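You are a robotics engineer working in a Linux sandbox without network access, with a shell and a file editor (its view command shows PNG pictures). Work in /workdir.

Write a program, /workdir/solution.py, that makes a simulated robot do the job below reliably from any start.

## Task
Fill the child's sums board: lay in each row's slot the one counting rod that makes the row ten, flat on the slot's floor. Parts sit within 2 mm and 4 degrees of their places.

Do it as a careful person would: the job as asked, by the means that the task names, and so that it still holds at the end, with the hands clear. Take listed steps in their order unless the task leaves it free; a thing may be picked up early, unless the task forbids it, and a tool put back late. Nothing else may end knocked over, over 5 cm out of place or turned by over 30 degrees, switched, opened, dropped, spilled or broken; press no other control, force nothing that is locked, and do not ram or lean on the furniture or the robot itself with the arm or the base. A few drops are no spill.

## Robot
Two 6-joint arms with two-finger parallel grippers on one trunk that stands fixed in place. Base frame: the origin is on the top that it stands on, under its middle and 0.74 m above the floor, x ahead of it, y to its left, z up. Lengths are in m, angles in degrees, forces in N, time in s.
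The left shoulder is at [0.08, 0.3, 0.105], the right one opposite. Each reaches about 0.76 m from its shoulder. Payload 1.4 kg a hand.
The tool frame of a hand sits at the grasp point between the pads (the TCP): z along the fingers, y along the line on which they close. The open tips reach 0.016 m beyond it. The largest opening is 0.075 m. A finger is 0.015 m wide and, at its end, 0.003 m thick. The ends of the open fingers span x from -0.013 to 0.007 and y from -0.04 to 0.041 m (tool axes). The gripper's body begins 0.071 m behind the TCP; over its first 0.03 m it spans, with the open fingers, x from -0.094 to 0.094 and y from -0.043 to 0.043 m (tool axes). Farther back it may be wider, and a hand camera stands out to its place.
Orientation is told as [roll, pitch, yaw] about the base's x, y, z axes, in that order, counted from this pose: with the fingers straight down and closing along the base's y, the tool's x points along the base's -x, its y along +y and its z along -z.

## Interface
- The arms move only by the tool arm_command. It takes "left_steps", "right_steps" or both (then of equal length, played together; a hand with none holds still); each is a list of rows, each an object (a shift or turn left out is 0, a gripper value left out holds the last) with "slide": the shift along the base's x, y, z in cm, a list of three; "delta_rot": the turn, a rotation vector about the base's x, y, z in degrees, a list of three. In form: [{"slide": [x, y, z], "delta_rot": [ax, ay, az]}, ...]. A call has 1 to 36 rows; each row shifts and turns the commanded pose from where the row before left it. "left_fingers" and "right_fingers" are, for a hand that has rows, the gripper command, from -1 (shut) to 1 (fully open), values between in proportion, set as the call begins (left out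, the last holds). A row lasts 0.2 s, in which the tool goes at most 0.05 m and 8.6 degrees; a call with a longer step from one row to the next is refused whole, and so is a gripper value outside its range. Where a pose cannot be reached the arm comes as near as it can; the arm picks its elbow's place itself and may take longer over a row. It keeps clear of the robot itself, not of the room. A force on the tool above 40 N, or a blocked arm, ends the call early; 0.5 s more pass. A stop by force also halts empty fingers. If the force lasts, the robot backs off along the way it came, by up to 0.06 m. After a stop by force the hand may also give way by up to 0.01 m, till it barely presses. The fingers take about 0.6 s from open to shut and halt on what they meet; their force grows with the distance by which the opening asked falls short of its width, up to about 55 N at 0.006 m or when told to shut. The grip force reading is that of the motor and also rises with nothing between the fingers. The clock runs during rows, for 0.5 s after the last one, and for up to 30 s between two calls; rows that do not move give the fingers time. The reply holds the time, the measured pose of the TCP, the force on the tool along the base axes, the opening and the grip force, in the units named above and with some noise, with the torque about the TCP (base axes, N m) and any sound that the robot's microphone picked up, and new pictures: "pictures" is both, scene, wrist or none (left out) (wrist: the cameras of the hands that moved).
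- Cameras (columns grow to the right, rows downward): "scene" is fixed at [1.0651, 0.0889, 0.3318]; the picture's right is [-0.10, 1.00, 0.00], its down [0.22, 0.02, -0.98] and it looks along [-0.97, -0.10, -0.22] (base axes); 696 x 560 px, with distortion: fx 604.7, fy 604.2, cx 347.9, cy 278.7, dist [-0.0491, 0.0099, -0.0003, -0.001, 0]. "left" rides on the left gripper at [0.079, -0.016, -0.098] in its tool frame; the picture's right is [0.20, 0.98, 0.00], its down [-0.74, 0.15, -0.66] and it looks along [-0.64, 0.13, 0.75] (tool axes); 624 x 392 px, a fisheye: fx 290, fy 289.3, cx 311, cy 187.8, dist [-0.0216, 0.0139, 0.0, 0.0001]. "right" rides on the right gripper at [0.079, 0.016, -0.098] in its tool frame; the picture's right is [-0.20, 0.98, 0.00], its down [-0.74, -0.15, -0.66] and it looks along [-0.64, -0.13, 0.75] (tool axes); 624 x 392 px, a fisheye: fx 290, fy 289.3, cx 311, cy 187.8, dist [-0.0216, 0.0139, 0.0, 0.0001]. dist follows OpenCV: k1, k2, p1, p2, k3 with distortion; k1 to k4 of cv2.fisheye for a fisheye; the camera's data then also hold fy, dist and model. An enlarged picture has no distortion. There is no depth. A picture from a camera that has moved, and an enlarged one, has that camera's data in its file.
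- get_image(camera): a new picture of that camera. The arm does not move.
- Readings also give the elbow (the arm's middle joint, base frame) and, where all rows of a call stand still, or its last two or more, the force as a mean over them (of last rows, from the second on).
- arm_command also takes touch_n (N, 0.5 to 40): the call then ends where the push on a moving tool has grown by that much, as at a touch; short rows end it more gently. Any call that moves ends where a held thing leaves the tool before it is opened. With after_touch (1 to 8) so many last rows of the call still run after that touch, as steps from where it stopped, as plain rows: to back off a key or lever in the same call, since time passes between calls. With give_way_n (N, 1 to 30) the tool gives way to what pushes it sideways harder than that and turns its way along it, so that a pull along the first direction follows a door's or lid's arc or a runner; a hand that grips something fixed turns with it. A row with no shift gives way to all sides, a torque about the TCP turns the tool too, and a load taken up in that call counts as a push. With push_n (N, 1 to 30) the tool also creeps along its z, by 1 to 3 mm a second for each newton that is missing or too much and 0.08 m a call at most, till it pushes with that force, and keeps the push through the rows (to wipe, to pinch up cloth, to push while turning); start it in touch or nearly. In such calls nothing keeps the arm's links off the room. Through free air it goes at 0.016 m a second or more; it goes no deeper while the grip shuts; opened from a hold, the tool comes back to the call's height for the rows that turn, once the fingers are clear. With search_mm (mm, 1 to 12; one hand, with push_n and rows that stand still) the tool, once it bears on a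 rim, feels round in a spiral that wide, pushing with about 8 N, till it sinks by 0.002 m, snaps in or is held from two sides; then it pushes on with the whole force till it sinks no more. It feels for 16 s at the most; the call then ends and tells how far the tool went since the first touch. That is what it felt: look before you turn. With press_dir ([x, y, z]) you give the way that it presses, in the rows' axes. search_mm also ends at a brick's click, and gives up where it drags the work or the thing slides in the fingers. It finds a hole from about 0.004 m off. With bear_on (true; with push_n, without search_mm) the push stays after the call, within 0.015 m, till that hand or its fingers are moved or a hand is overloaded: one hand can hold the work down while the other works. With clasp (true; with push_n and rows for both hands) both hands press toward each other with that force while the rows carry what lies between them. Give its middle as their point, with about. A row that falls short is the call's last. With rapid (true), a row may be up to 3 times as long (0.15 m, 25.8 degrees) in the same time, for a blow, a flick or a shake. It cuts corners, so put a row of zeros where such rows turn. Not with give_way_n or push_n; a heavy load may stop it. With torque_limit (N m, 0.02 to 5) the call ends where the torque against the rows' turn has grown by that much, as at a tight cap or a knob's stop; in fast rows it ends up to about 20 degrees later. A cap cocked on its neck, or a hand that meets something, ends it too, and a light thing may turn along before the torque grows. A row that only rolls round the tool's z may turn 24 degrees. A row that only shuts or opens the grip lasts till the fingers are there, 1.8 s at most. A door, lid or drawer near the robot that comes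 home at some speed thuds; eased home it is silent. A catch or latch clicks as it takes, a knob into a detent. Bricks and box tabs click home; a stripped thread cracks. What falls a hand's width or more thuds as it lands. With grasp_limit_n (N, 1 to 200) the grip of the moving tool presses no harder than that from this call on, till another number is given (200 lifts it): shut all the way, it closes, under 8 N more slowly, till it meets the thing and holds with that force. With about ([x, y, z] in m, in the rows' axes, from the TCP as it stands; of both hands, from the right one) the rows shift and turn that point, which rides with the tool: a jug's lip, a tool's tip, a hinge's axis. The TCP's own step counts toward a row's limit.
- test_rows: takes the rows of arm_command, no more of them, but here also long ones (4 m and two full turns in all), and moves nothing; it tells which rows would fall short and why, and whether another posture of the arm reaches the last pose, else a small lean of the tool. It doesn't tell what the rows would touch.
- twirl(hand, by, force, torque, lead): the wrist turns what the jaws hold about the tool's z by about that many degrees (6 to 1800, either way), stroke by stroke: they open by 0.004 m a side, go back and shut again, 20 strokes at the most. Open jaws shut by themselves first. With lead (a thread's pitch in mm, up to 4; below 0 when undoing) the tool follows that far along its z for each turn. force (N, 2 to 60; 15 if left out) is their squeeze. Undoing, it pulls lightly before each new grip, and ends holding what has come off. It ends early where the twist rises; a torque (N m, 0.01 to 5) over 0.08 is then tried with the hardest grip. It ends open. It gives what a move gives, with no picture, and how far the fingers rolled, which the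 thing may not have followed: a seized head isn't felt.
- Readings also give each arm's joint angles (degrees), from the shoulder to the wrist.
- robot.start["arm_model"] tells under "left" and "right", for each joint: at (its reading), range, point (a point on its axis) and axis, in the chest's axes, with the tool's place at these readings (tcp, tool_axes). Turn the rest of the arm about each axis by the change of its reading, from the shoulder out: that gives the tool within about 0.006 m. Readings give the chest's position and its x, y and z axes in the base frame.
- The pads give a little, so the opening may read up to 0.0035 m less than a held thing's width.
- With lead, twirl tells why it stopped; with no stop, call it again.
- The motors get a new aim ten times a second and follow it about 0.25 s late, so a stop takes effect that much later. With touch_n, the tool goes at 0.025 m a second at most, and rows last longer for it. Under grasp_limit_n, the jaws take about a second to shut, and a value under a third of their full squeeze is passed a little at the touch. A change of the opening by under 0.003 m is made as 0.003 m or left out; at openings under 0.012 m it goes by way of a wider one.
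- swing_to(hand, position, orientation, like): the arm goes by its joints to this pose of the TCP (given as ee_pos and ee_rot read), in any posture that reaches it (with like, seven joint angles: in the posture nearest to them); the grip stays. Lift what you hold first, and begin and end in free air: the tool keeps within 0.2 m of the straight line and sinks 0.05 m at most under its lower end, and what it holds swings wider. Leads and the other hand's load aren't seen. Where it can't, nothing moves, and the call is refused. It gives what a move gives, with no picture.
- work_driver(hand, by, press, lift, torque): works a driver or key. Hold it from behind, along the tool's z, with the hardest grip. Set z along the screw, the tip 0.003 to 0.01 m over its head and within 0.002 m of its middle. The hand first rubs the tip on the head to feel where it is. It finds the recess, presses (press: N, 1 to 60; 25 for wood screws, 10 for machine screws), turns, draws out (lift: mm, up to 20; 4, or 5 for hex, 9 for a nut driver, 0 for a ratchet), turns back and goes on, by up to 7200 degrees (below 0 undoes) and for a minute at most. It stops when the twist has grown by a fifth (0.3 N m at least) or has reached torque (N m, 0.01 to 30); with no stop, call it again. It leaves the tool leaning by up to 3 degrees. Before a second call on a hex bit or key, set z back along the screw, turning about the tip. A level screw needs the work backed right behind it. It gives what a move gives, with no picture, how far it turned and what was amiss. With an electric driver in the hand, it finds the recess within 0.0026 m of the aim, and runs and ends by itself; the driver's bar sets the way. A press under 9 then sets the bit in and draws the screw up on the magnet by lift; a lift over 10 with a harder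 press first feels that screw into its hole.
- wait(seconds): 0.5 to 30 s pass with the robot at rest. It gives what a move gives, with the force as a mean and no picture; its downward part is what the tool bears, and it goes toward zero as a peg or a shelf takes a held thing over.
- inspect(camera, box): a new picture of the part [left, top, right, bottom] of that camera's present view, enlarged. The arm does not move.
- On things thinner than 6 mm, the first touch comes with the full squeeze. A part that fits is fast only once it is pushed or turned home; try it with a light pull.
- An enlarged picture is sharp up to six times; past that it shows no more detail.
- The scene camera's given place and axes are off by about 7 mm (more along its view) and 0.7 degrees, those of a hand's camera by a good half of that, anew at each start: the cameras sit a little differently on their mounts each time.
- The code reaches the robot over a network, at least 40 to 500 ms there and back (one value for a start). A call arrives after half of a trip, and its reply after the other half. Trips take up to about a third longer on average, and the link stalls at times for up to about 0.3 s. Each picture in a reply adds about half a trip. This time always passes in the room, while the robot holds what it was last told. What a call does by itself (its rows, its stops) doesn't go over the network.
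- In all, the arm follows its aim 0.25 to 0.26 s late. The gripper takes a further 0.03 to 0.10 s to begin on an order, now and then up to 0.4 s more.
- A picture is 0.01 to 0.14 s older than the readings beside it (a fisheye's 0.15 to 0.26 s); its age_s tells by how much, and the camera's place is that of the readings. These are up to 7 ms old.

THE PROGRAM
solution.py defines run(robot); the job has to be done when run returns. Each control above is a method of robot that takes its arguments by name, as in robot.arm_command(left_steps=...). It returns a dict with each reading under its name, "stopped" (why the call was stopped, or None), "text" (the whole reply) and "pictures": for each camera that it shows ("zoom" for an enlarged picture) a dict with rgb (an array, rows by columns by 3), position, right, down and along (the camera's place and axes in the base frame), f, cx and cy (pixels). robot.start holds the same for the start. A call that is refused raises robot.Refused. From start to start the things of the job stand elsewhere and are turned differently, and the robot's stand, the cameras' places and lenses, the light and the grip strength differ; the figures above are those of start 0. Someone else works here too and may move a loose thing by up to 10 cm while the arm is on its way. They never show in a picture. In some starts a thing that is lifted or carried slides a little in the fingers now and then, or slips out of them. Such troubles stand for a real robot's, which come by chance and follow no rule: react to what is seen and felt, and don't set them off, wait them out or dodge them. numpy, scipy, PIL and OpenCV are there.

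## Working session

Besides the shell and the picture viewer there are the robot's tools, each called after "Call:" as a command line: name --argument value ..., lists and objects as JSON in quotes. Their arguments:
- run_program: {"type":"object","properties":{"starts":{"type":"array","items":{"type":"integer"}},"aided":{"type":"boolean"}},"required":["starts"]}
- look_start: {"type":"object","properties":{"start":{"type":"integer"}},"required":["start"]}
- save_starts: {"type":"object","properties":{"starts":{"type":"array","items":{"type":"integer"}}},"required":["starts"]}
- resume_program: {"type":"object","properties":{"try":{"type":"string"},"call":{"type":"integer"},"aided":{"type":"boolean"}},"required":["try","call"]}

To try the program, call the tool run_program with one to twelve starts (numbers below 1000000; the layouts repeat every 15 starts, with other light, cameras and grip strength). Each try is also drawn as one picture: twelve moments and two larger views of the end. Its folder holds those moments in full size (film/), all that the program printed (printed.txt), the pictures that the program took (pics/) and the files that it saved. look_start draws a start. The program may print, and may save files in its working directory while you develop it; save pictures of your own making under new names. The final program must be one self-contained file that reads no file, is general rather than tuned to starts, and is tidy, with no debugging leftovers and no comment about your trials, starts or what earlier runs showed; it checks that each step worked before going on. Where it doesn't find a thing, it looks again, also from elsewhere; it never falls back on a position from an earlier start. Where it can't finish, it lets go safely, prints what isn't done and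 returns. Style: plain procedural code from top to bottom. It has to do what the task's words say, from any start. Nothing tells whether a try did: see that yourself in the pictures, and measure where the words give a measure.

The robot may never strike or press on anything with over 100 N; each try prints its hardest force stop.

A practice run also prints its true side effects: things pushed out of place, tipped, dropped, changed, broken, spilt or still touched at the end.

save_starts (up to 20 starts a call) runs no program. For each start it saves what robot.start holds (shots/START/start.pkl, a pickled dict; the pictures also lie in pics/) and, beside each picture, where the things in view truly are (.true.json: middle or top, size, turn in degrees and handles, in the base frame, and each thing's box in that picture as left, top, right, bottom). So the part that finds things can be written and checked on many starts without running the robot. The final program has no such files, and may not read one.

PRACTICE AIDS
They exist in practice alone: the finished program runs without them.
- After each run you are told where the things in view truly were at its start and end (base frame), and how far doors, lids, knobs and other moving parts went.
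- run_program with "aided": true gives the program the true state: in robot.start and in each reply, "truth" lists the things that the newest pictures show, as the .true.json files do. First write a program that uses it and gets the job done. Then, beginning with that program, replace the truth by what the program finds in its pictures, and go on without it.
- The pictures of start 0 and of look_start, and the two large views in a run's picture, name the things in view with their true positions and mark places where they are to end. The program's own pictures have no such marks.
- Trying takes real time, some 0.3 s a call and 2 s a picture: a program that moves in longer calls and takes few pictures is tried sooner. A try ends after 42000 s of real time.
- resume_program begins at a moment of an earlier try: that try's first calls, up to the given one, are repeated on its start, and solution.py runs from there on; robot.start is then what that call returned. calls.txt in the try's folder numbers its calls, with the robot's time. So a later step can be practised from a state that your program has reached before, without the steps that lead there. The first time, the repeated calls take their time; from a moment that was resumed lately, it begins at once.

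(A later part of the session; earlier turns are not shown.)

```bash
cd /workdir && ls && cat build.sh && wc -l src/*.py && cat src/a_head.py src/b_arm.py
```

```text
an2.py
boardobs.pkl
build.sh
caps
ev.py
fitboard.py
geo.py
kin.py
l3.pkl
lag.pkl
lay.py
lib.py
mont.py
n4.pkl
n7.pkl
n9.pkl
pics
replay.py
runs
sheet.py
shots
show.py
solution.py
src
src_bak_013
src_bak_014
src_v1
start0
sub.py
t_a.py
t_b.py
t_b2.py
t_b3.py
t_b4.py
t_b5.py
t_b6.py
t_back.py
t_bm.py
t_board.py
t_bs.py
t_c.py
t_cal.py
t_col.py
t_col2.py
t_d.py
t_depth.py
t_ekf.py
t_f4.py
t_f5.py
t_f6.py
t_fing.py
t_fing2.py
t_fing3.py
t_fp.py
t_geom.py
t_h.py
t_h2.py
t_h3.py
t_h4.py
t_h5.py
t_h6.py
t_held.py
t_k.py
t_l1.py
t_l2.py
t_l3.py
t_l4.py
t_l5.py
t_l6.py
t_lag.py
t_lag2.py
t_lag3.py
t_lens.py
t_n1.py
t_n10.py
t_n11.py
t_n2.py
t_n3.py
t_n4.py
t_n5.py
t_n6.py
t_n7.py
t_n8.py
t_n9.py
t_p.py
t_p2.py
t_p3.py
t_plan.py
t_r2.py
t_r3.py
t_r4.py
t_r5.py
t_reach.py
t_res.py
t_rods.py
t_rods2.py
t_s1.py
t_s2.py
t_s3.py
t_seat.py
t_top.py
t_tr.py
t_v.py
t_y.py
truth.py
tt.py
v
wp.py
x_collect.py
x_debug.py
x_drop.py
x_probe.py
#!/bin/bash
cd /workdir; cat src/*.py > solution.py
[ "$1" = final ] || cat x_debug.py >> solution.py
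[ "$1" = drop ] && cat x_drop.py >> solution.py
python -c "import ast;ast.parse(open('solution.py').read())"
  154 src/a_head.py
  234 src/b_arm.py
  211 src/c1_view.py
  206 src/c2_board.py
  273 src/c3_rods.py
  110 src/d1_room.py
  174 src/d2_plan.py
  116 src/e_find.py
  267 src/f_job.py
 1745 total
"""Fill the sums board: lay the counting rod of length 10 - n in the slot of row n."""
from itertools import product
from types import SimpleNamespace as Record

import cv2
import numpy as np
from scipy import ndimage
from scipy.optimize import least_squares
from scipy.spatial.transform import Rotation

# The job's things, in metres. The board's frame lies on the table under its middle, with x along
# the rows toward "=10". A rod's frame lies at its middle, with x along it.
UNIT = 0.018
ROW_PITCH = 0.030
BOARD_HALF = (0.124, 0.160)
BOARD_TOP = 0.016
SLOT_FLOOR = 0.009
SLOT_END = 0.084
SLOT_PLAY = 0.0004
FIRST_SQUARE = -0.0875
SQUARE_HALF = 0.0072
SQUARE_TOP = BOARD_TOP + 0.0006
NUMERAL_HALF = 0.004
WORK_HALF_WIDTH = 0.40
WORK_FRONT = -0.21
NAMES = dict(enumerate("red orange yellow green teal blue purple pink brown white".split(), 1))
WHITE = 10
DARK_NUMERALS = (2, 3, 8, 10)
TINTS = {1: (0.75, -0.03), 2: (0.57, -0.68), 3: (0.17, -1.05), 4: (-0.6, -0.55), 5: (-0.78, 0.03),
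         6: (-0.42, 0.52), 7: (0.32, 0.6), 8: (0.43, 0.16), 9: (0.32, -0.24), 10: (0.02, -0.02)}
OTHER_TINTS = [(0.16, -0.29), (0.24, -0.36), (-0.12, 0.15)]

# The robot.
JOINTS = [0, 1, 3, 4, 5, 6]
DEAD_BAND = np.array([0.42, 0.9, 0.6, 0.8, 0.5, 0.55])
BACKLASH = np.array([0.22, 0.1, 0.1, 0.1, 0.1, 0.1])
STIFFNESS = np.radians([80, 80, 80, 10, 10, 10])
FULL_OPENING = 0.075
TIP_REACH = 0.016
PICK_OPENING = 0.032
TIGHT_OPENING = 0.026
MAX_REACH = 0.055
PITCHES = (0, -8, 8, -16, 16, -24, 24)
STEEP_PITCHES = (-40, 40, -58, 58, -66, 66, -74, 74)
ROLLS = (0, -8, 8, -16, 16, -24, 24)
MOST_LEAN = 35
HOVER = 0.045
PARK = np.array([0.0, -15, 55, 85, 90, 0])
LOOK = np.array([0.0, -10, 95, 85, 90, 0])
BASE_HALF = np.array([0.035, 0.1, 0.07])
HAND_BALLS = np.array([(x, side * y, z, radius) for side in (-1, 1) for x, y, z, radius in (
    (0, 0.018, 0.012, 0.007), (-0.02, 0.022, -0.03, 0.015), (0.09, 0.02, -0.09, 0.008), (0, 0.03, -0.06, 0.014),
    (-0.04, 0.03, -0.061, 0.015), (-0.079, 0.029, -0.062, 0.017), (-0.026, 0, -0.077, 0.043), (-0.044, 0, -0.135, 0.034))])
FINGER_PARTS = [[(x, y, z) for xs, thick, z in part for x in xs for y in (0, thick)] for part in (
    (((-0.0075, 0.006), 0.0025, 0.016), ((-0.026, 0.006), 0.0062, -0.009)),
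    (((-0.026, 0.006), 0.0062, -0.009), ((-0.052, 0.006), 0.022, -0.044), ((-0.094, 0.006), 0.024, -0.062)))]
FINGER_LINES = (((-0.0105, 0.0003, 0.012), (-0.0353, 0.0003, -0.022), (1, 0, 0)),
                ((0.006, 0.0028, 0.014), (0.006, 0.0052, 0.0), (0, -1, 0)),
                ((0.006, 0.0065, -0.010), (0.006, 0.0129, -0.026), (0, -1, 0)),
                ((0.005, 0.0003, 0.016), (-0.003, 0.0003, 0.016), (0, 0, -1)))
GRIPPER_BODY = [(x, y, z) for x in (-0.094, 0.002) for y in (-0.046, 0.046) for z in (-0.062, -0.1)]
READ_AS_ZERO = np.diag([-1.0, 1.0, -1.0])
FINGERS_DOWN = np.diag([1.0, -1.0, -1.0])
MOST_TRIES = 10

# The way into a slot, led by the rod's lowest corner. Each station has that corner's place from the
# slot's top corner (mm toward the end wall, toward the side wall, up), the shares of the full roll
# and pitch, the force along those same axes (N), and where it acts (1 at the end, 0 at the middle).
AIM = (-6, -6, 5)
AIM_TOLERANCE = np.array([3, 2, 0.8, 0.0022, 0.002, 0.004])
INSERTION = [((-6, -6, -6), 1, 1, (0, 0, 0), 1),     # dip the corner into the slot
             ((-6, -6, -3), 1, 1, (0, 0, -5), 1),
             ((1, -6, -3), 1, 1, (4.2, 0, -5), 1),   # slide to the end wall
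             ((1, -6, -3), 1, 0, (3, 0, -6), 0),     # lower the other end
             ((0, 1, -5), 1, 0, (1, 3.7, -5), 0),    # slide to the side wall
             ((0, 0, -7), 0, 0, (0, 2, -8), 0),      # roll flat onto the floor
             ((0, 0, -12), 0, 0, (0, 0, 0), 0)]      # ease off


# ---------------------------------------------------------------- poses

def pose(turn=(0, 0, 0), shift=(0, 0, 0)):
    """A 4 x 4 pose from a rotation (matrix, or vector in degrees) and a shift."""
    m = np.eye(4)
    turn = np.asarray(turn, float)
    m[:3, :3] = turn if turn.ndim == 2 else cv2.Rodrigues(np.radians(turn))[0]
    m[:3, 3] = shift
    return m


def inverse(m):
    return pose(m[:3, :3].T, -m[:3, :3].T @ m[:3, 3])


def apply(m, points):
    return np.asarray(points, float) @ m[:3, :3].T + m[:3, 3]


def turn_of(m):
    """The rotation vector of a pose, in degrees."""
    return Rotation.from_matrix(m[:3, :3]).as_rotvec(degrees=True)


def heading(vector):
    return np.degrees(np.arctan2(vector[1], vector[0]))


def wrap(angle, period=360.0):
    return (angle + period / 2) % period - period / 2


def flat_pose(x, y, yaw, z=0.0):
    return pose((0, 0, yaw), (x, y, z))


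def blend(a, b, share):
    """The pose that lies this share of the way from a to b."""
    turn = pose(turn_of(b @ inverse(a)) * share)[:3, :3]
    return pose(turn @ a[:3, :3], a[:3, 3] + share * (b[:3, 3] - a[:3, 3]))


def turned_about(turn, point):
    return pose(turn, point) @ pose(shift=-np.asarray(point, float))


def six_numbers(m):
    return np.r_[turn_of(m), m[:3, 3]]


def raised(m, height):
    return pose(shift=(0, 0, height)) @ m


def angle_between(a, b):
    return np.degrees(np.arccos(np.clip((np.trace(a[:3, :3].T @ b[:3, :3]) - 1) / 2, -1, 1)))


def far_apart(a, b, angle=10):
    """Whether two poses differ by more than small errors of sight explain."""
    return np.linalg.norm((a - b)[:3, 3]) > 0.012 or angle_between(a, b) > angle


def box_distance(box, half, points):
    """Distance of points from a box with this pose and these half sizes; below zero inside it."""
    beyond = np.abs(apply(inverse(box), points)) - half
    return np.linalg.norm(np.maximum(beyond, 0), axis=-1) + np.minimum(beyond.max(-1), 0)


def segment_distance(start, end, points):
    way = np.subtract(end, start)
    shares = np.clip((points - start) @ way / (way @ way), 0, 1)
    return np.linalg.norm(points - start - shares[:, None] * way, axis=1)


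# ---------------------------------------------------------------- the arms' geometry

def make_arm(robot, name, errors):
    """An arm's geometry and state. Its errors are six joint offsets, the sag of three joints, the
    tilt and shift of its stand, and the turn of its camera about the fingertips."""
    model = robot.start["arm_model"][name]
    chest = np.array(robot.start["chest position"])
    axes = np.array(model["axis"], float)[JOINTS]
    tool_axes = Rotation.from_matrix(np.array(model["tool_axes"]).T).as_matrix()
    arm = Record(robot=robot, name=name,
                 at=np.array(model["at"])[JOINTS], limits=np.array(model["range"])[JOINTS],
                 points=np.array(model["point"])[JOINTS] + chest,
                 axes=axes / np.linalg.norm(axes, axis=1)[:, None],
                 tool=pose(tool_axes, np.array(model["tcp"]) + chest),
                 errors=errors, lag=np.outer((-1, 1), DEAD_BAND + BACKLASH), push=np.zeros(6),
                 q=np.array(robot.start[name + "_joint angles"])[JOINTS], finger_fits=[])
    arm.base, arm.parked_joints = arm.points[0, :2], chain(arm, PARK)[2]
    arm.mount = inverse(read_pose(arm, robot.start)) @ camera_pose(robot.start["pictures"][name])
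    take_readings(arm, robot.start)
    arm.command = read_pose(arm, robot.start)
    arm.goal = arm.q.copy()
    return arm


def chain(arm, q):
    """The tool's pose, and each joint's axis and place, at the joint angles q."""
    m = np.eye(4)
    axes, points = np.zeros((6, 3)), np.zeros((6, 3))
    for j in range(6):
        axes[j], points[j] = m[:3, :3] @ arm.axes[j], apply(m, arm.points[j])
        step = pose(arm.axes[j] * (q[j] - arm.at[j]))
        step[:3, 3] = arm.points[j] - step[:3, :3] @ arm.points[j]
        m = m @ step
    return m @ arm.tool, axes, points


def jacobian(tool, axes, points):
    """Metres and radians of the tool for each radian of the joints."""
    return np.vstack([np.cross(axes, tool[:3, 3] - points).T, axes.T])


def bend(arm, q):
    """By how much the true joint angles exceed the read ones: fixed offsets and sag."""
    tool, axes, points = chain(arm, q)
    hand = apply(tool, (-0.04, 0, -0.14))
    return arm.errors[:6] - np.r_[0, arm.errors[6:9], 0, 0] * np.cross(axes, hand - points)[:, 2]


def stand_pose(arm):
    return pose((*arm.errors[9:11], 0), arm.errors[11:14])


def true_tool(arm, q):
    return stand_pose(arm) @ chain(arm, q + bend(arm, q))[0]


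def true_mount(arm):
    return turned_about(arm.errors[14:17], (0, 0, TIP_REACH)) @ arm.mount


def solve(arm, target, q=None):
    """Joint readings that truly put the tool at the target, or None where there are none."""
    if q is None:
        q = arm.at + np.array([0, -5, 20, -15, 0, 0])
        wrist = apply(target, (-0.044, 0, -0.15))
        swing = wrap(heading(wrist[:2] - arm.base) - heading(arm.points[3, :2] - arm.base))
        q[0] += swing * arm.axes[0, 2]
        q[5] += wrap(heading(target[:3, 0]) - heading(arm.tool[:3, 0]) - swing) * arm.axes[5, 2]
    q, target = q + bend(arm, q), inverse(stand_pose(arm)) @ target
    for _ in range(40):
        tool, axes, points = chain(arm, q)
        miss = np.r_[target[:3, 3] - tool[:3, 3], np.radians(turn_of(target @ inverse(tool)))]
        if np.abs(miss).max() < 1e-5:
            return q - bend(arm, q - bend(arm, q))
        step = np.degrees(np.linalg.lstsq(jacobian(tool, axes, points), miss, rcond=1e-4)[0])
        q = q + step * min(1.0, 20 / np.abs(step).max())
    return None


def joint_margin(arm, q):
    return min((q - arm.limits[:, 0]).min(), (arm.limits[:, 1] - q).min())


# ---------------------------------------------------------------- moving

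def read_pose(arm, reply):
    turn = Rotation.from_euler("xyz", reply[arm.name + "_ee_rot"], degrees=True).as_matrix()
    return pose(turn @ READ_AS_ZERO, reply[arm.name + "_ee_pos"])


def take_readings(arm, reply):
    """Note the opening and the joint angles behind their backlash, sharpened by the finer reading
    of the tool's place."""
    q = np.array(reply[arm.name + "_joint angles"])[JOINTS]
    tool, axes, points = chain(arm, q)
    lever = np.radians(jacobian(tool, axes, points)[:3])
    miss = np.array(reply[arm.name + "_ee_pos"]) - tool[:3, 3]
    q = q + lever.T @ np.linalg.solve(lever @ lever.T + 1e-5 * np.eye(3), miss)
    arm.q = np.clip(arm.q, q - BACKLASH, q + BACKLASH)
    arm.opening = reply[arm.name + "_opening"]


def rows_along(arm, poses):
    rows, last = [], arm.command
    for m in poses:
        rows.append({"slide": (100 * (m[:3, 3] - last[:3, 3])).tolist(),
                     "delta_rot": turn_of(m @ inverse(last)).tolist()})
        last = m
    return rows


def in_short_steps(start, poses):
    """The poses, with others between those that lie farther apart than a row may go."""
    steps = []
    for a, b in zip([start] + poses, poses):
        count = 1 + int(max(np.linalg.norm((b - a)[:3, 3]) / 0.048, angle_between(a, b) / 8.3))
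        steps += [blend(a, b, (i + 1) / count) for i in range(count)]
    return steps


def falls_short(reply):
    return "short" in reply["text"]


def settle(arm, reply):
    """After a stop the commanded pose is unknown: set it to where the arm has got to."""
    name = arm.name
    arm.command = read_pose(arm, reply)
    try:
        take_readings(arm, arm.robot.swing_to(
            hand=name, position=list(reply[name + "_ee_pos"]), orientation=list(reply[name + "_ee_rot"]),
            like=list(reply[name + "_joint angles"])))
    except arm.robot.Refused:
        pass
    arm.goal, arm.push = arm.q.copy(), np.zeros(6)
    reply["pictures"] = {}


def play(arm, path, opening=None, picture=False):
    """Run through a list of joint angles, one a row, leading each joint by its friction's lag.

    Returns the reply; its "stopped" tells if the arm did not get through.
    """
    poses, last = [], arm.goal
    for q in path + path[-1:] * picture:
        arm.push = np.clip(arm.push + (q - last) / 0.12, -1, 1)
        lead = arm.lag.mean(0) + arm.push * (arm.lag[1] - arm.lag[0]) / 2
        poses.append(chain(arm, np.clip(q + lead, arm.limits[:, 0] + 1.5, arm.limits[:, 1] - 1.5))[0])
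        last = q
    poses = in_short_steps(arm.command, poses)
    for first in range(0, len(poses), 36):
        part = poses[first:first + 36]
        call = {arm.name + "_steps": rows_along(arm, part)}
        if opening is not None:
            call[arm.name + "_fingers"] = 2 * opening / FULL_OPENING - 1
        if picture and first + 36 >= len(poses):
            call["pictures"] = "wrist"
        reply = arm.robot.arm_command(**call)
        take_readings(arm, reply)
        arm.command, arm.goal = part[-1], last
        if reply["stopped"] or falls_short(reply):
            reply["stopped"] = reply["stopped"] or "fell short"
            settle(arm, reply)
            break
    return reply


def eased(count):
    """Shares of the way for a move of so many rows that starts and ends gently."""
    return 0.5 - 0.5 * np.cos(np.pi * np.arange(1, count + 1) / count)


def rows_needed(a, b, speed):
    """How many rows an eased move between two poses takes, at so many metres a row."""
    return 1.6 * max(np.linalg.norm((b - a)[:3, 3]) / speed, angle_between(a, b) / min(6.0, 400 * speed))


def swing_path(arm, start, end):
    """Joint angles from start to end, evenly in each joint."""
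    stations = [chain(arm, start + s * (end - start))[0] for s in np.linspace(0, 1, 9)]
    count = 8 * max(rows_needed(a, b, 0.035) for a, b in zip(stations, stations[1:]))
    return [start + s * (end - start) for s in eased(max(3, int(np.ceil(count))))]


def line_path(arm, start, target, speed, least=3):
    """Joint angles that take the tool straight from the joint angles start to a true pose."""
    origin, path = true_tool(arm, start), [start]
    for share in eased(int(np.ceil(max(least, rows_needed(origin, target, speed))))):
        q = solve(arm, blend(origin, target, share), path[-1])
        if q is None:
            break
        path.append(q)
    return path[1:] or path


def swing(arm, stations, opening=None, picture=False):
    """Go through free air by way of these joint angles."""
    arm.goal = arm.q.copy()
    path = [q for start, end in zip([arm.q] + stations, stations) for q in swing_path(arm, start, end)]
    return play(arm, path, opening, picture)


def glide(arm, target, speed=0.008, opening=None, picture=False):
    """Go straight through free air to a true pose, and learn the joints' lag from what is left."""
    start = arm.goal = arm.q.copy()
    reply = play(arm, line_path(arm, start, target, speed), opening, picture)
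    for j in np.flatnonzero(np.abs(arm.goal - start) > 0.7):
        side = int(arm.goal[j] > start[j])
        arm.lag[side, j] += 0.4 * np.clip(arm.goal[j] - arm.q[j], -0.4, 0.4)
    return reply


def winding(arm, q, force, point):
    """How far the soft joints must be led past q for a point of the tool to exert a force."""
    tool, axes, points = chain(arm, q)
    return np.cross(axes, apply(tool, point) - points) @ force / STIFFNESS


def bear(arm, stations):
    """Go through stations in touch with the work: each a true pose, a force and its point."""
    arm.goal = arm.q.copy()
    start, before, path = arm.q, np.zeros(6), []
    for target, force, point in stations:
        after = winding(arm, start, force, point)
        way = line_path(arm, start, target, 0.004, max(3, np.abs(after - before).max()))
        path += [q + before + share * (after - before) for q, share in zip(way, eased(len(way)))]
        start, before = way[-1], after
    return play(arm, path)


def set_fingers(arm, opening):
    return play(arm, [arm.goal] * 3, opening)
```

```bash
cd /workdir && cat src/c1_view.py src/c2_board.py
```

```text
# ---------------------------------------------------------------- pictures

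def project(lens, points):
    """Pixels of points that are given in a camera's axes."""
    x, y, z = np.moveaxis(np.asarray(points, float), -1, 0)
    radius = np.maximum(np.hypot(x, y), 1e-12)
    k = lens["dist"]
    if lens["model"] == "fisheye":
        angle = np.arctan2(radius, z)
        scale = angle * np.polyval([k[3], k[2], k[1], k[0], 1], angle ** 2) / radius
    else:
        slope = np.minimum(radius / np.maximum(z, 1e-6), 1.5)
        scale = slope * np.polyval([k[4], k[1], k[0], 1], slope ** 2) / radius
    return np.stack([lens["f"] * x * scale + lens["cx"], lens["fy"] * y * scale + lens["cy"]], -1)


def rays(lens, pixels):
    """Directions of pixels in a camera's axes."""
    flat = (np.asarray(pixels, float) - (lens["cx"], lens["cy"])) / (lens["f"], lens["fy"])
    radius = np.maximum(np.linalg.norm(flat, axis=-1, keepdims=True), 1e-9)
    angles = np.linspace(0, 1.5 if lens["model"] == "fisheye" else 0.9, 200)
    table = project(lens, np.c_[np.sin(angles), 0 * angles, np.cos(angles)])[:, 0]
    angle = np.interp(radius, (table - lens["cx"]) / lens["f"], angles)
    return np.concatenate([flat / radius * np.sin(angle), np.cos(angle)], -1)


def on_plane(view, pixels, height):
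    """Where the rays of pixels meet a level plane."""
    direction = rays(view.lens, pixels) @ view.camera[:3, :3].T
    return view.camera[:3, 3] + direction * (height - view.camera[2, 3]) / np.minimum(direction[..., 2:], -1e-3)


def camera_pose(picture):
    axes = np.array([picture["right"], picture["down"], picture["along"]]).T
    return pose(Rotation.from_matrix(axes).as_matrix(), picture["position"])


def chroma(rgb):
    """Red and blue against green, as logarithms: a colour apart from its brightness."""
    logs = np.log(np.maximum(rgb, 0) + 6)
    return np.stack([logs[..., 0] - logs[..., 1], logs[..., 2] - logs[..., 1]], -1)


def without_cast(rgb):
    """The picture with its commonest near-grey colour made grey."""
    sample = cv2.resize(rgb, None, fx=0.25, fy=0.25, interpolation=cv2.INTER_AREA).reshape(-1, 3)
    tints = chroma(sample[(sample.min(1) > 35) & (sample.max(1) < 245)])
    cast = np.zeros(2)
    for spread in (0.3, 0.2, 0.12):
        near = tints[np.linalg.norm(tints - cast, axis=1) < spread]
        if len(near) > 50:
            cast = np.median(near, axis=0)
    return (rgb * np.exp([-cast[0], 0, -cast[1]])).astype(np.float32)


def hand_mask(lens, mount, opening):
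    """The pixels of a hand's camera that its own fingers and gripper cover."""
    mask = np.zeros(lens["rgb"].shape[:2], np.uint8)
    parts = [[(x, side * (opening / 2 + y), z) for x, y, z in part] for side in (-1, 1) for part in FINGER_PARTS]
    for part in parts + [GRIPPER_BODY]:
        corners = apply(inverse(mount), part)
        shares = np.linspace(0, 1, 5)[:, None, None, None]
        dense = (corners[:, None] * shares + corners[None] * (1 - shares)).reshape(-1, 3)
        cv2.fillConvexPoly(mask, cv2.convexHull(np.round(project(lens, dense)).astype(np.int32)), 1)
    return cv2.dilate(mask, np.ones((5, 5), np.uint8)) > 0


def make_view(picture, arm=None):
    """A picture with its lens, the best guess of its camera's pose and the pixels that show the room."""
    rgb = without_cast(picture["rgb"])
    rows, columns = np.indices(rgb.shape[:2])
    clear = np.hypot(columns - picture["cx"], rows - picture["cy"]) < (
        295 if picture["model"] == "fisheye" else np.inf)
    clear[:2], clear[-2:], clear[:, :2], clear[:, -2:] = False, False, False, False
    view = Record(rgb=rgb, lens=picture, arm=arm, clear=clear, camera=camera_pose(picture))
    if arm is not None:
        view.q = arm.q.copy()
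        view.camera = true_tool(arm, arm.q) @ true_mount(arm)
        view.clear &= ~hand_mask(picture, true_mount(arm), arm.opening)
    return view


def sample(image, pixels):
    """The picture's values at an array of rows by columns of pixel places."""
    pixels = pixels.astype(np.float32)
    return cv2.remap(image, pixels[..., 0], pixels[..., 1], cv2.INTER_LINEAR)


def is_clear(view, pixels):
    height, width = view.clear.shape
    place = np.round(pixels).astype(int)
    return view.clear[place[..., 1].clip(0, height - 1), place[..., 0].clip(0, width - 1)]


def hidden_by(boxes, eye, points):
    """Which points lie behind one of the boxes (pose and half sizes), as seen from the eye."""
    hidden = np.zeros(len(points), bool)
    for box, half in boxes:
        start = apply(inverse(box), eye)
        way = apply(inverse(box), points) - start + 1e-12
        near, far = (-half - start) / way, (half - start) / way
        enter, leave = np.minimum(near, far).max(1), np.maximum(near, far).min(1)
        hidden |= (enter < leave) & (enter < 0.995) & (leave > 0)
    return hidden


def top_view(view, frame, half, step):
    """The picture redrawn on the frame's xy plane, rows along y, and which of its cells are seen."""
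    x, y = np.meshgrid(np.arange(-half[0], half[0] + step / 2, step), np.arange(-half[1], half[1] + step / 2, step))
    pixels = project(view.lens, apply(inverse(view.camera) @ frame, np.stack([x, y, 0 * x], -1)))
    return sample(cv2.GaussianBlur(view.rgb, (0, 0), 0.8), pixels), is_clear(view, pixels)


# ---------------------------------------------------------------- fitting edges

def edge_points(start, end, inward, spacing, inset=0.0015):
    """Points along an edge, each as place, direction of the edge and direction to its inner side."""
    start, end = np.array(start, float), np.array(end, float)
    length = np.linalg.norm(end - start)
    along = (end - start) / length
    return [np.r_[start + along * s, along, inward]
            for s in np.linspace(inset, length - inset, max(3, int(length / spacing)))]


def find_edges(view, thing, edges, span, contrast):
    """Search across each edge point of a thing for the strongest step of the expected kind.

    `contrast` turns the colours outside and inside of each place into a score. Returns the pixels
    found, the edges' normals in the picture, the scores, and which points could be seen at all.
    """
    seen_from = inverse(view.camera) @ thing
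    middle, ahead, inner = (project(view.lens, apply(seen_from, edges[:, :3] + 1e-4 * way))
                            for way in (0, edges[:, 3:6], edges[:, 6:9]))
    normal = (ahead - middle)[:, ::-1] * (1, -1)
    normal /= np.linalg.norm(normal, axis=1, keepdims=True) + 1e-12
    pixels_per_metre = ((inner - middle) * normal).sum(1) / 1e-4
    normal *= np.sign(pixels_per_metre)[:, None]
    distance = np.linalg.norm(apply(seen_from, edges[:, :3]), axis=1)
    reach = np.clip(span * view.lens["f"] / distance, 2, 24)
    offsets = np.arange(-np.ceil(reach.max()) - 2, np.ceil(reach.max()) + 2.1, 0.5)
    places = middle[:, None] + normal[:, None] * offsets[None, :, None]
    sideways = normal[:, None, ::-1] * (0.7, -0.7)
    profile = (sample(view.rgb, places + sideways) + sample(view.rgb, places - sideways)) / 2
    outside, inside = (profile[:, :-8] + profile[:, 1:-7]) / 2, (profile[:, 8:] + profile[:, 7:-1]) / 2
    clear = is_clear(view, places)
    offsets = offsets[4:-4]
    score = contrast(outside, inside) * (clear[:, :-8] & clear[:, 8:]) * (np.abs(offsets) <= reach[:, None])
    index = np.arange(len(edges))
    best = np.argmax(score * (1 - 0.3 * (offsets / reach[:, None]) ** 2), axis=1)

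    # The edge's fine place is the middle of the colour change around the best step.
    change = (inside - outside)[index, best]
    window = best[:, None] + np.arange(9)
    slope = np.maximum(np.diff((profile[index[:, None], window] * change[:, None]).sum(2), axis=1), 0) ** 2
    shift = offsets[best] + (slope * (np.arange(8) - 3.5) * 0.5).sum(1) / (slope.sum(1) + 1e-9)
    visible = is_clear(view, middle - 2 * normal) & is_clear(view, middle + 2 * normal)
    return middle + normal * shift[:, None], normal, score[index, best], visible


def fit_pose(view, thing, points, pixels, normals, prior, spread, tolerance):
    """The thing's pose that brings its edge points onto the pixels, each point's miss, and the
    pose's covariance. `spread` tells how far it may lie from the prior, in degrees and metres along
    its own axes."""
    to_camera = inverse(view.camera) @ prior

    def misses(x):
        moved = to_camera @ pose(x[:3], x[3:])
        return ((project(view.lens, apply(moved, points)) - pixels) * normals).sum(1)

    x = six_numbers(inverse(prior) @ thing)
    steps = np.diag([0.01] * 3 + [1e-5] * 3)
    for _ in range(5):
        miss = misses(x)
        slopes = np.array([(misses(x + step) - miss) / step.sum() for step in steps]).T
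        scale = max(tolerance, 1.5 * np.median(np.abs(miss)))
        weight = 1 / (1 + (miss / scale) ** 2) ** 2 / (3 * scale) ** 2
        matrix = slopes.T * weight @ slopes + np.diag(1 / np.square(spread))
        x = x - np.linalg.solve(matrix, slopes.T * weight @ miss + x / np.square(spread))
    return prior @ pose(x[:3], x[3:]), misses(x), np.linalg.inv(matrix)


def best_of(fits):
    return max((fit for fit in fits if fit), key=lambda fit: fit.score, default=None)


def fit_fingers(arm, picture):
    """Correct the camera's place on the hand by where the picture shows the fully open fingers."""
    view = make_view(picture)
    view.camera = arm.mount
    edges = np.array([point for side in (-1, 1) for a, b, inward in FINGER_LINES for point in edge_points(
        *[(x, side * (arm.opening / 2 + y), z) for x, y, z in (a, b)], np.multiply(inward, (1, side, 1)), 0.0015, 0)])

    def contrast(outside, inside):
        return np.log((outside.mean(-1) + 10) / (inside.mean(-1) + 10)) * (np.ptp(inside, axis=-1) < 30)

    shifts = np.array(list(product(np.linspace(-0.018, 0.018, 25), repeat=3)))
    outside, inside = (sample(view.rgb, project(view.lens, apply(inverse(arm.mount), shifts[:, None] + points)))
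                       for points in (edges[::2, :3] + step * edges[::2, 6:9] for step in (-0.0015, 0.0015)))
    hand = pose(shift=shifts[contrast(outside, inside).clip(0, 0.5).sum(1).argmax()])
    for span in (0.003, 0.002, 0.001):
        pixels, normals, score, _ = find_edges(view, hand, edges, span, contrast)
        good = score > 0.2
        if good.mean() < 0.6:
            return
        hand, miss, _ = fit_pose(view, hand, edges[good, :3], pixels[good], normals[good], np.eye(4),
                                 [0.1] * 3 + [0.006] * 3, max(0.5, 500 * span))
    if (np.abs(miss) < 1.2).sum() > 0.75 * len(edges):
        arm.finger_fits.append(apply(inverse(hand), arm.mount[:3, 3]))
        arm.mount = pose(arm.mount[:3, :3], np.median(arm.finger_fits, axis=0))


# ---------------------------------------------------------------- seeing the board

def board_edges():
    """Edge points of the board. Their last figure is a slot's size, 0 for a square, -1 for the rim."""
    def frame(x0, x1, y0, y1, z, kind, spacing):
        sides = (((x0, y0), (x1, y0), (0, 1)), ((x0, y1), (x1, y1), (0, -1)),
                 ((x0, y0), (x0, y1), (1, 0)), ((x1, y0), (x1, y1), (-1, 0)))
        return [np.r_[point, kind] for a, b, inward in sides
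                for point in edge_points(a + (z,), b + (z,), inward + (0,), spacing, 0.003)]

    edges = frame(-BOARD_HALF[0], BOARD_HALF[0], -BOARD_HALF[1], BOARD_HALF[1], BOARD_TOP, -1, 0.006)
    for size in NAMES:
        y, half = (5.5 - size) * ROW_PITCH, UNIT / 2 + SLOT_PLAY
        edges += frame(SLOT_END - size * UNIT - SLOT_PLAY, SLOT_END + SLOT_PLAY, y - half, y + half, BOARD_TOP, size, 0.004)
        for x in FIRST_SQUARE + np.arange(10 - size) * UNIT:
            edges += frame(x - SQUARE_HALF, x + SQUARE_HALF, y - SQUARE_HALF, y + SQUARE_HALF, SQUARE_TOP, 0, 0.005)
    return np.array(edges)


BOARD_EDGES = board_edges()


def warmth(rgb):
    """How far a colour lies toward wood's (about 0.7) and from the squares' blue (about -0.5)."""
    return np.log((np.maximum(rgb[..., 0], 0) + 6) / (np.maximum(rgb[..., 2], 0) + 6))


def fit_board(view, board, rods, spans):
    """Fit the board, tilt and height included, to its edges. Returns its pose and covariance, the
    share of the visible edge points that agree with it, and a score; or None."""
    prior, eye = board, view.camera[:3, 3]
    places = apply(board, BOARD_EDGES[:, :3])
    sight = apply(inverse(board), eye) - BOARD_EDGES[:, :3]
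    distance = np.linalg.norm(sight, axis=1)
    usable = (is_clear(view, project(view.lens, apply(inverse(view.camera), places))) & (sight[:, 2] > 0.22 * distance)
              & ~hidden_by([(rod, rod_half(k) + 0.002) for k, rod in rods.items()], eye, places)
              & ((BOARD_EDGES[:, 9] >= 0) | ((sight * BOARD_EDGES[:, 6:9]).sum(1) > 0)))
    # The narrow gaps between the squares of a row show only from near by.
    gap = 0.0034 * view.lens["f"] / distance * np.hypot(sight[:, 1], sight[:, 2]) / distance
    usable &= (BOARD_EDGES[:, 9] != 0) | (np.abs(BOARD_EDGES[:, 4]) < 0.5) | (gap > 2.5)
    edges = BOARD_EDGES[usable]
    kind = edges[:, 9:10]

    def contrast(outside, inside):
        out, inn = warmth(outside), warmth(inside)
        darker = np.log((outside[..., 1] + 6) / (inside[..., 1] + 6))
        square = (out - inn) * (out > 0.05) * (inn < 0.12) * (inside[..., 2] > 0.9 * outside[..., 2])
        slot, rim = darker * (out > 0.18) * (inn > 0.25), (inn - out) * (inn > 0.2) * (out < 0.25)
        return np.select([kind == 0, kind > 0], [square, slot], rim)

    if len(edges) < 80:
        return None
    for span in spans:
        pixels, normals, score, visible = find_edges(view, board, edges, span, contrast)
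        good = visible & (score > 0.18)
        if good.sum() < 60:
            return None
        board, miss, doubt = fit_pose(view, board, edges[good, :3], pixels[good], normals[good], prior,
                                      [5, 5, 5, 0.03, 0.03, 0.03], max(0.5, 500 * span))
    good[good] = np.abs(miss) < 0.8
    weight = np.where(np.abs(edges[:, 4]) > 0.5, 3.0, 1.0) * visible
    share = weight[good].sum() / weight.sum()
    return Record(pose=board, doubt=doubt, share=share, score=share ** 2 * weight[good].sum())


def board_pattern(x, y, filled):
    """The board's warmth and its slots' darkness at places in its frame, and which of these places
    tell something: those on and just round the board that no rod in a slot covers."""
    size = np.clip(np.round(5.5 - y / ROW_PITCH), 1, 10)
    across = np.abs(y - (5.5 - size) * ROW_PITCH)
    in_row = (x < SLOT_END) & (x > SLOT_END - 10 * UNIT)
    slot = in_row & (across < UNIT / 2) & (x > SLOT_END - size * UNIT)
    square = in_row & ~slot & (across < SQUARE_HALF) & (np.abs(wrap(x - FIRST_SQUARE, UNIT)) < SQUARE_HALF)
    beyond = np.maximum(np.abs(x) - BOARD_HALF[0], np.abs(y) - BOARD_HALF[1])
    covered = np.isin(size, list(filled)) & (np.abs(x - SLOT_END + size * UNIT / 2) < size * UNIT / 2 + 0.008)
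    pattern = np.dstack([0.7 * (beyond < 0) - 1.1 * square, 0.7 * slot]) * ~covered[..., None]
    return pattern.astype(np.float32), ((beyond < 0.012) & ~covered).astype(np.float32)


def board_candidates(view, around, reach, angles, filled):
    """A few poses near a given one at which the board's pattern matches the picture best."""
    step, half = 0.004, 0.224
    rgb, seen = top_view(view, raised(around, BOARD_TOP), (half + reach, half + reach), step)
    warm = np.clip(warmth(rgb), -0.5, 0.7)
    bright = np.log(rgb[..., 1] + 6)
    dark = np.clip(ndimage.grey_closing(bright, size=(7, 7)) - bright, 0, 0.7) * (warm > 0.35)
    shown = (np.dstack([warm, dark]) * seen[..., None]).astype(np.float32)
    x, y = np.meshgrid(*[np.arange(-half, half + step / 2, step)] * 2)
    found = []
    for angle in angles:
        c, s = np.cos(np.radians(angle)), np.sin(np.radians(angle))
        pattern, telling = board_pattern(c * x + s * y, c * y - s * x, filled)
        pattern = cv2.GaussianBlur(pattern, (0, 0), 0.8)
        score = (2 * cv2.matchTemplate(shown, pattern, cv2.TM_CCORR)
                 - 0.7 * cv2.matchTemplate(seen.astype(np.float32), (pattern ** 2).sum(2), cv2.TM_CCORR)
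                 - 0.3 * cv2.matchTemplate((shown ** 2).sum(2), telling, cv2.TM_CCORR))
        peaks = (score == ndimage.maximum_filter(score, 5)) & (score >= score.max() - 0.2 * abs(score.max()))
        found += [(score[i, j], j * step - reach, i * step - reach, angle) for i, j in np.argwhere(peaks)[:50]]
    chosen = []
    for _, x, y, angle in sorted(found, reverse=True):
        if len(chosen) < 6 and all(np.hypot(x - a, y - b) > 0.012 or abs(angle - c) > 8 for a, b, c in chosen):
            chosen.append((x, y, angle))
    return [around @ flat_pose(*place) for place in chosen]


def see_board(job, view, expected, search, carried=()):
    """The fit of the board to this picture, or None. Without an expected pose it is sought all over
    the table, and with `search` also near that pose. Its pattern repeats, so the best fit is also
    held against those that lie one square or one row off."""
    def best_from(guesses):
        spans = (0.007,) * search + (0.005, 0.003, 0.002, 0.001)
        return best_of(fit_board(view, guess, {**known_rods(job, guess), **dict(carried)}, spans) for guess in guesses)

    if expected is None:
        fit = best_from(board_candidates(view, flat_pose(0.28, 0, 0), 0.44, range(0, 360, 5), job.done))
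    elif search:
        fit = best_from([expected @ flat_pose(x, y, 0) for x, y in product((0, -0.009, 0.009), repeat=2)]
                        + board_candidates(view, expected, 0.12, range(-32, 33, 4), job.done))
    else:
        fit = best_from([expected])
    if fit:
        steps = ((1, 0), (-1, 0), (0, 1), (0, -1), (1, 1), (-1, -1))
        other = best_from(fit.pose @ flat_pose(x * UNIT, y * ROW_PITCH, 0) for x, y in steps)
        fit = other if other and other.score > 1.1 * fit.score else fit
    return fit if fit and fit.share > (0.6 if search else 0.78) else None


# ---------------------------------------------------------------- calibrating on the board

ARM_SPREAD = [2, 2, 1.5, 2.5, 2, 2.5, 3, 4, 5, 0.5, 0.5, 0.003, 0.003, 0.002, 0.4, 0.4, 0.4]
BOARD_SPREAD = [0.1, 0.1, 30]
BOARD_SLIDE = [0.002, 0.002, 0.4]


def calibrate(job, view, fit):
    """One step of an iterated Kalman filter over both arms' errors and the board's place.

    Returns False, and changes nothing, where the picture does not agree with what is known.
    """
    seen = inverse(view.camera) @ fit.pose
    first = 17 * job.arms.index(view.arm)
    before = job.state.copy()

    def miss():
        camera = true_tool(view.arm, view.q) @ true_mount(view.arm)
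        return six_numbers(inverse(flat_pose(*job.state[34:])) @ camera @ seen)

    for _ in range(3):
        now, slopes = miss(), np.zeros((6, 37))
        for i in [*range(first, first + 17), 34, 35, 36]:
            job.state[i] += 1e-4
            slopes[:, i] = (miss() - now) / 1e-4
            job.state[i] -= 1e-4
        joints = slopes[:, first:first + 6]
        noise = fit.doubt + 0.1 ** 2 * joints @ joints.T + np.diag(np.square([0.1] * 3 + [0.0004] * 3))
        expected = slopes @ job.doubt @ slopes.T + noise
        surprise = slopes @ (job.state - before) - now
        gain = job.doubt @ slopes.T @ np.linalg.inv(expected)
        job.state[:] = before + gain @ surprise
    if surprise @ np.linalg.solve(expected, surprise) > 60:
        job.state[:] = before
        return False
    job.doubt -= gain @ expected @ gain.T
    job.board = flat_pose(*job.state[34:])
    moved = true_tool(view.arm, view.q) @ true_mount(view.arm) @ inverse(view.camera)
    view.camera, fit.pose = moved @ view.camera, moved @ fit.pose
    return True


def forget_board(job, guess):
    """Start the board's place anew from a rough pose."""
    job.state[34:] = guess[0, 3], guess[1, 3], heading(guess[:3, 0])
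    job.doubt[34:], job.doubt[:, 34:] = 0, 0
    job.doubt[34:, 34:] = np.diag(np.square(BOARD_SPREAD))
    job.board = flat_pose(*job.state[34:])


def make_job(robot):
    state = np.zeros(37)
    arms = [make_arm(robot, "left", state[:17]), make_arm(robot, "right", state[17:34])]
    for arm in arms:
        arm.errors[6:11] = 1.0, 0.0, 9.0, 0.0, -0.6
        fit_fingers(arm, robot.start["pictures"][arm.name])
        arm.open_view = make_view(robot.start["pictures"][arm.name], arm)
    return Record(robot=robot, arms=arms, state=state, doubt=np.diag(np.square(ARM_SPREAD * 2 + BOARD_SPREAD)),
                  board=None, home=None, rods={}, done=set(), lost={}, empty_places=[], blank_faces={},
                  failed_grips={size: [] for size in NAMES})


def board_in(job, view, needed, carried=()):
    """The board's pose as this picture shows it, or None. If it is needed and is not where it was,
    it is sought near by."""
    for search in (False, True)[:1 + needed]:
        fit = see_board(job, view, job.board, search, carried)
        if fit and calibrate(job, view, fit):
            return fit.pose
    if needed and fit and fit.score > 250:
        forget_board(job, fit.pose)
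        for _ in range(3):
            if calibrate(job, view, fit):
                return fit.pose
            own = np.repeat([arm is view.arm for arm in job.arms], 17)
            job.doubt[:34, :34] += np.diag(np.square(ARM_SPREAD * 2) * own / 10)
    return None
```

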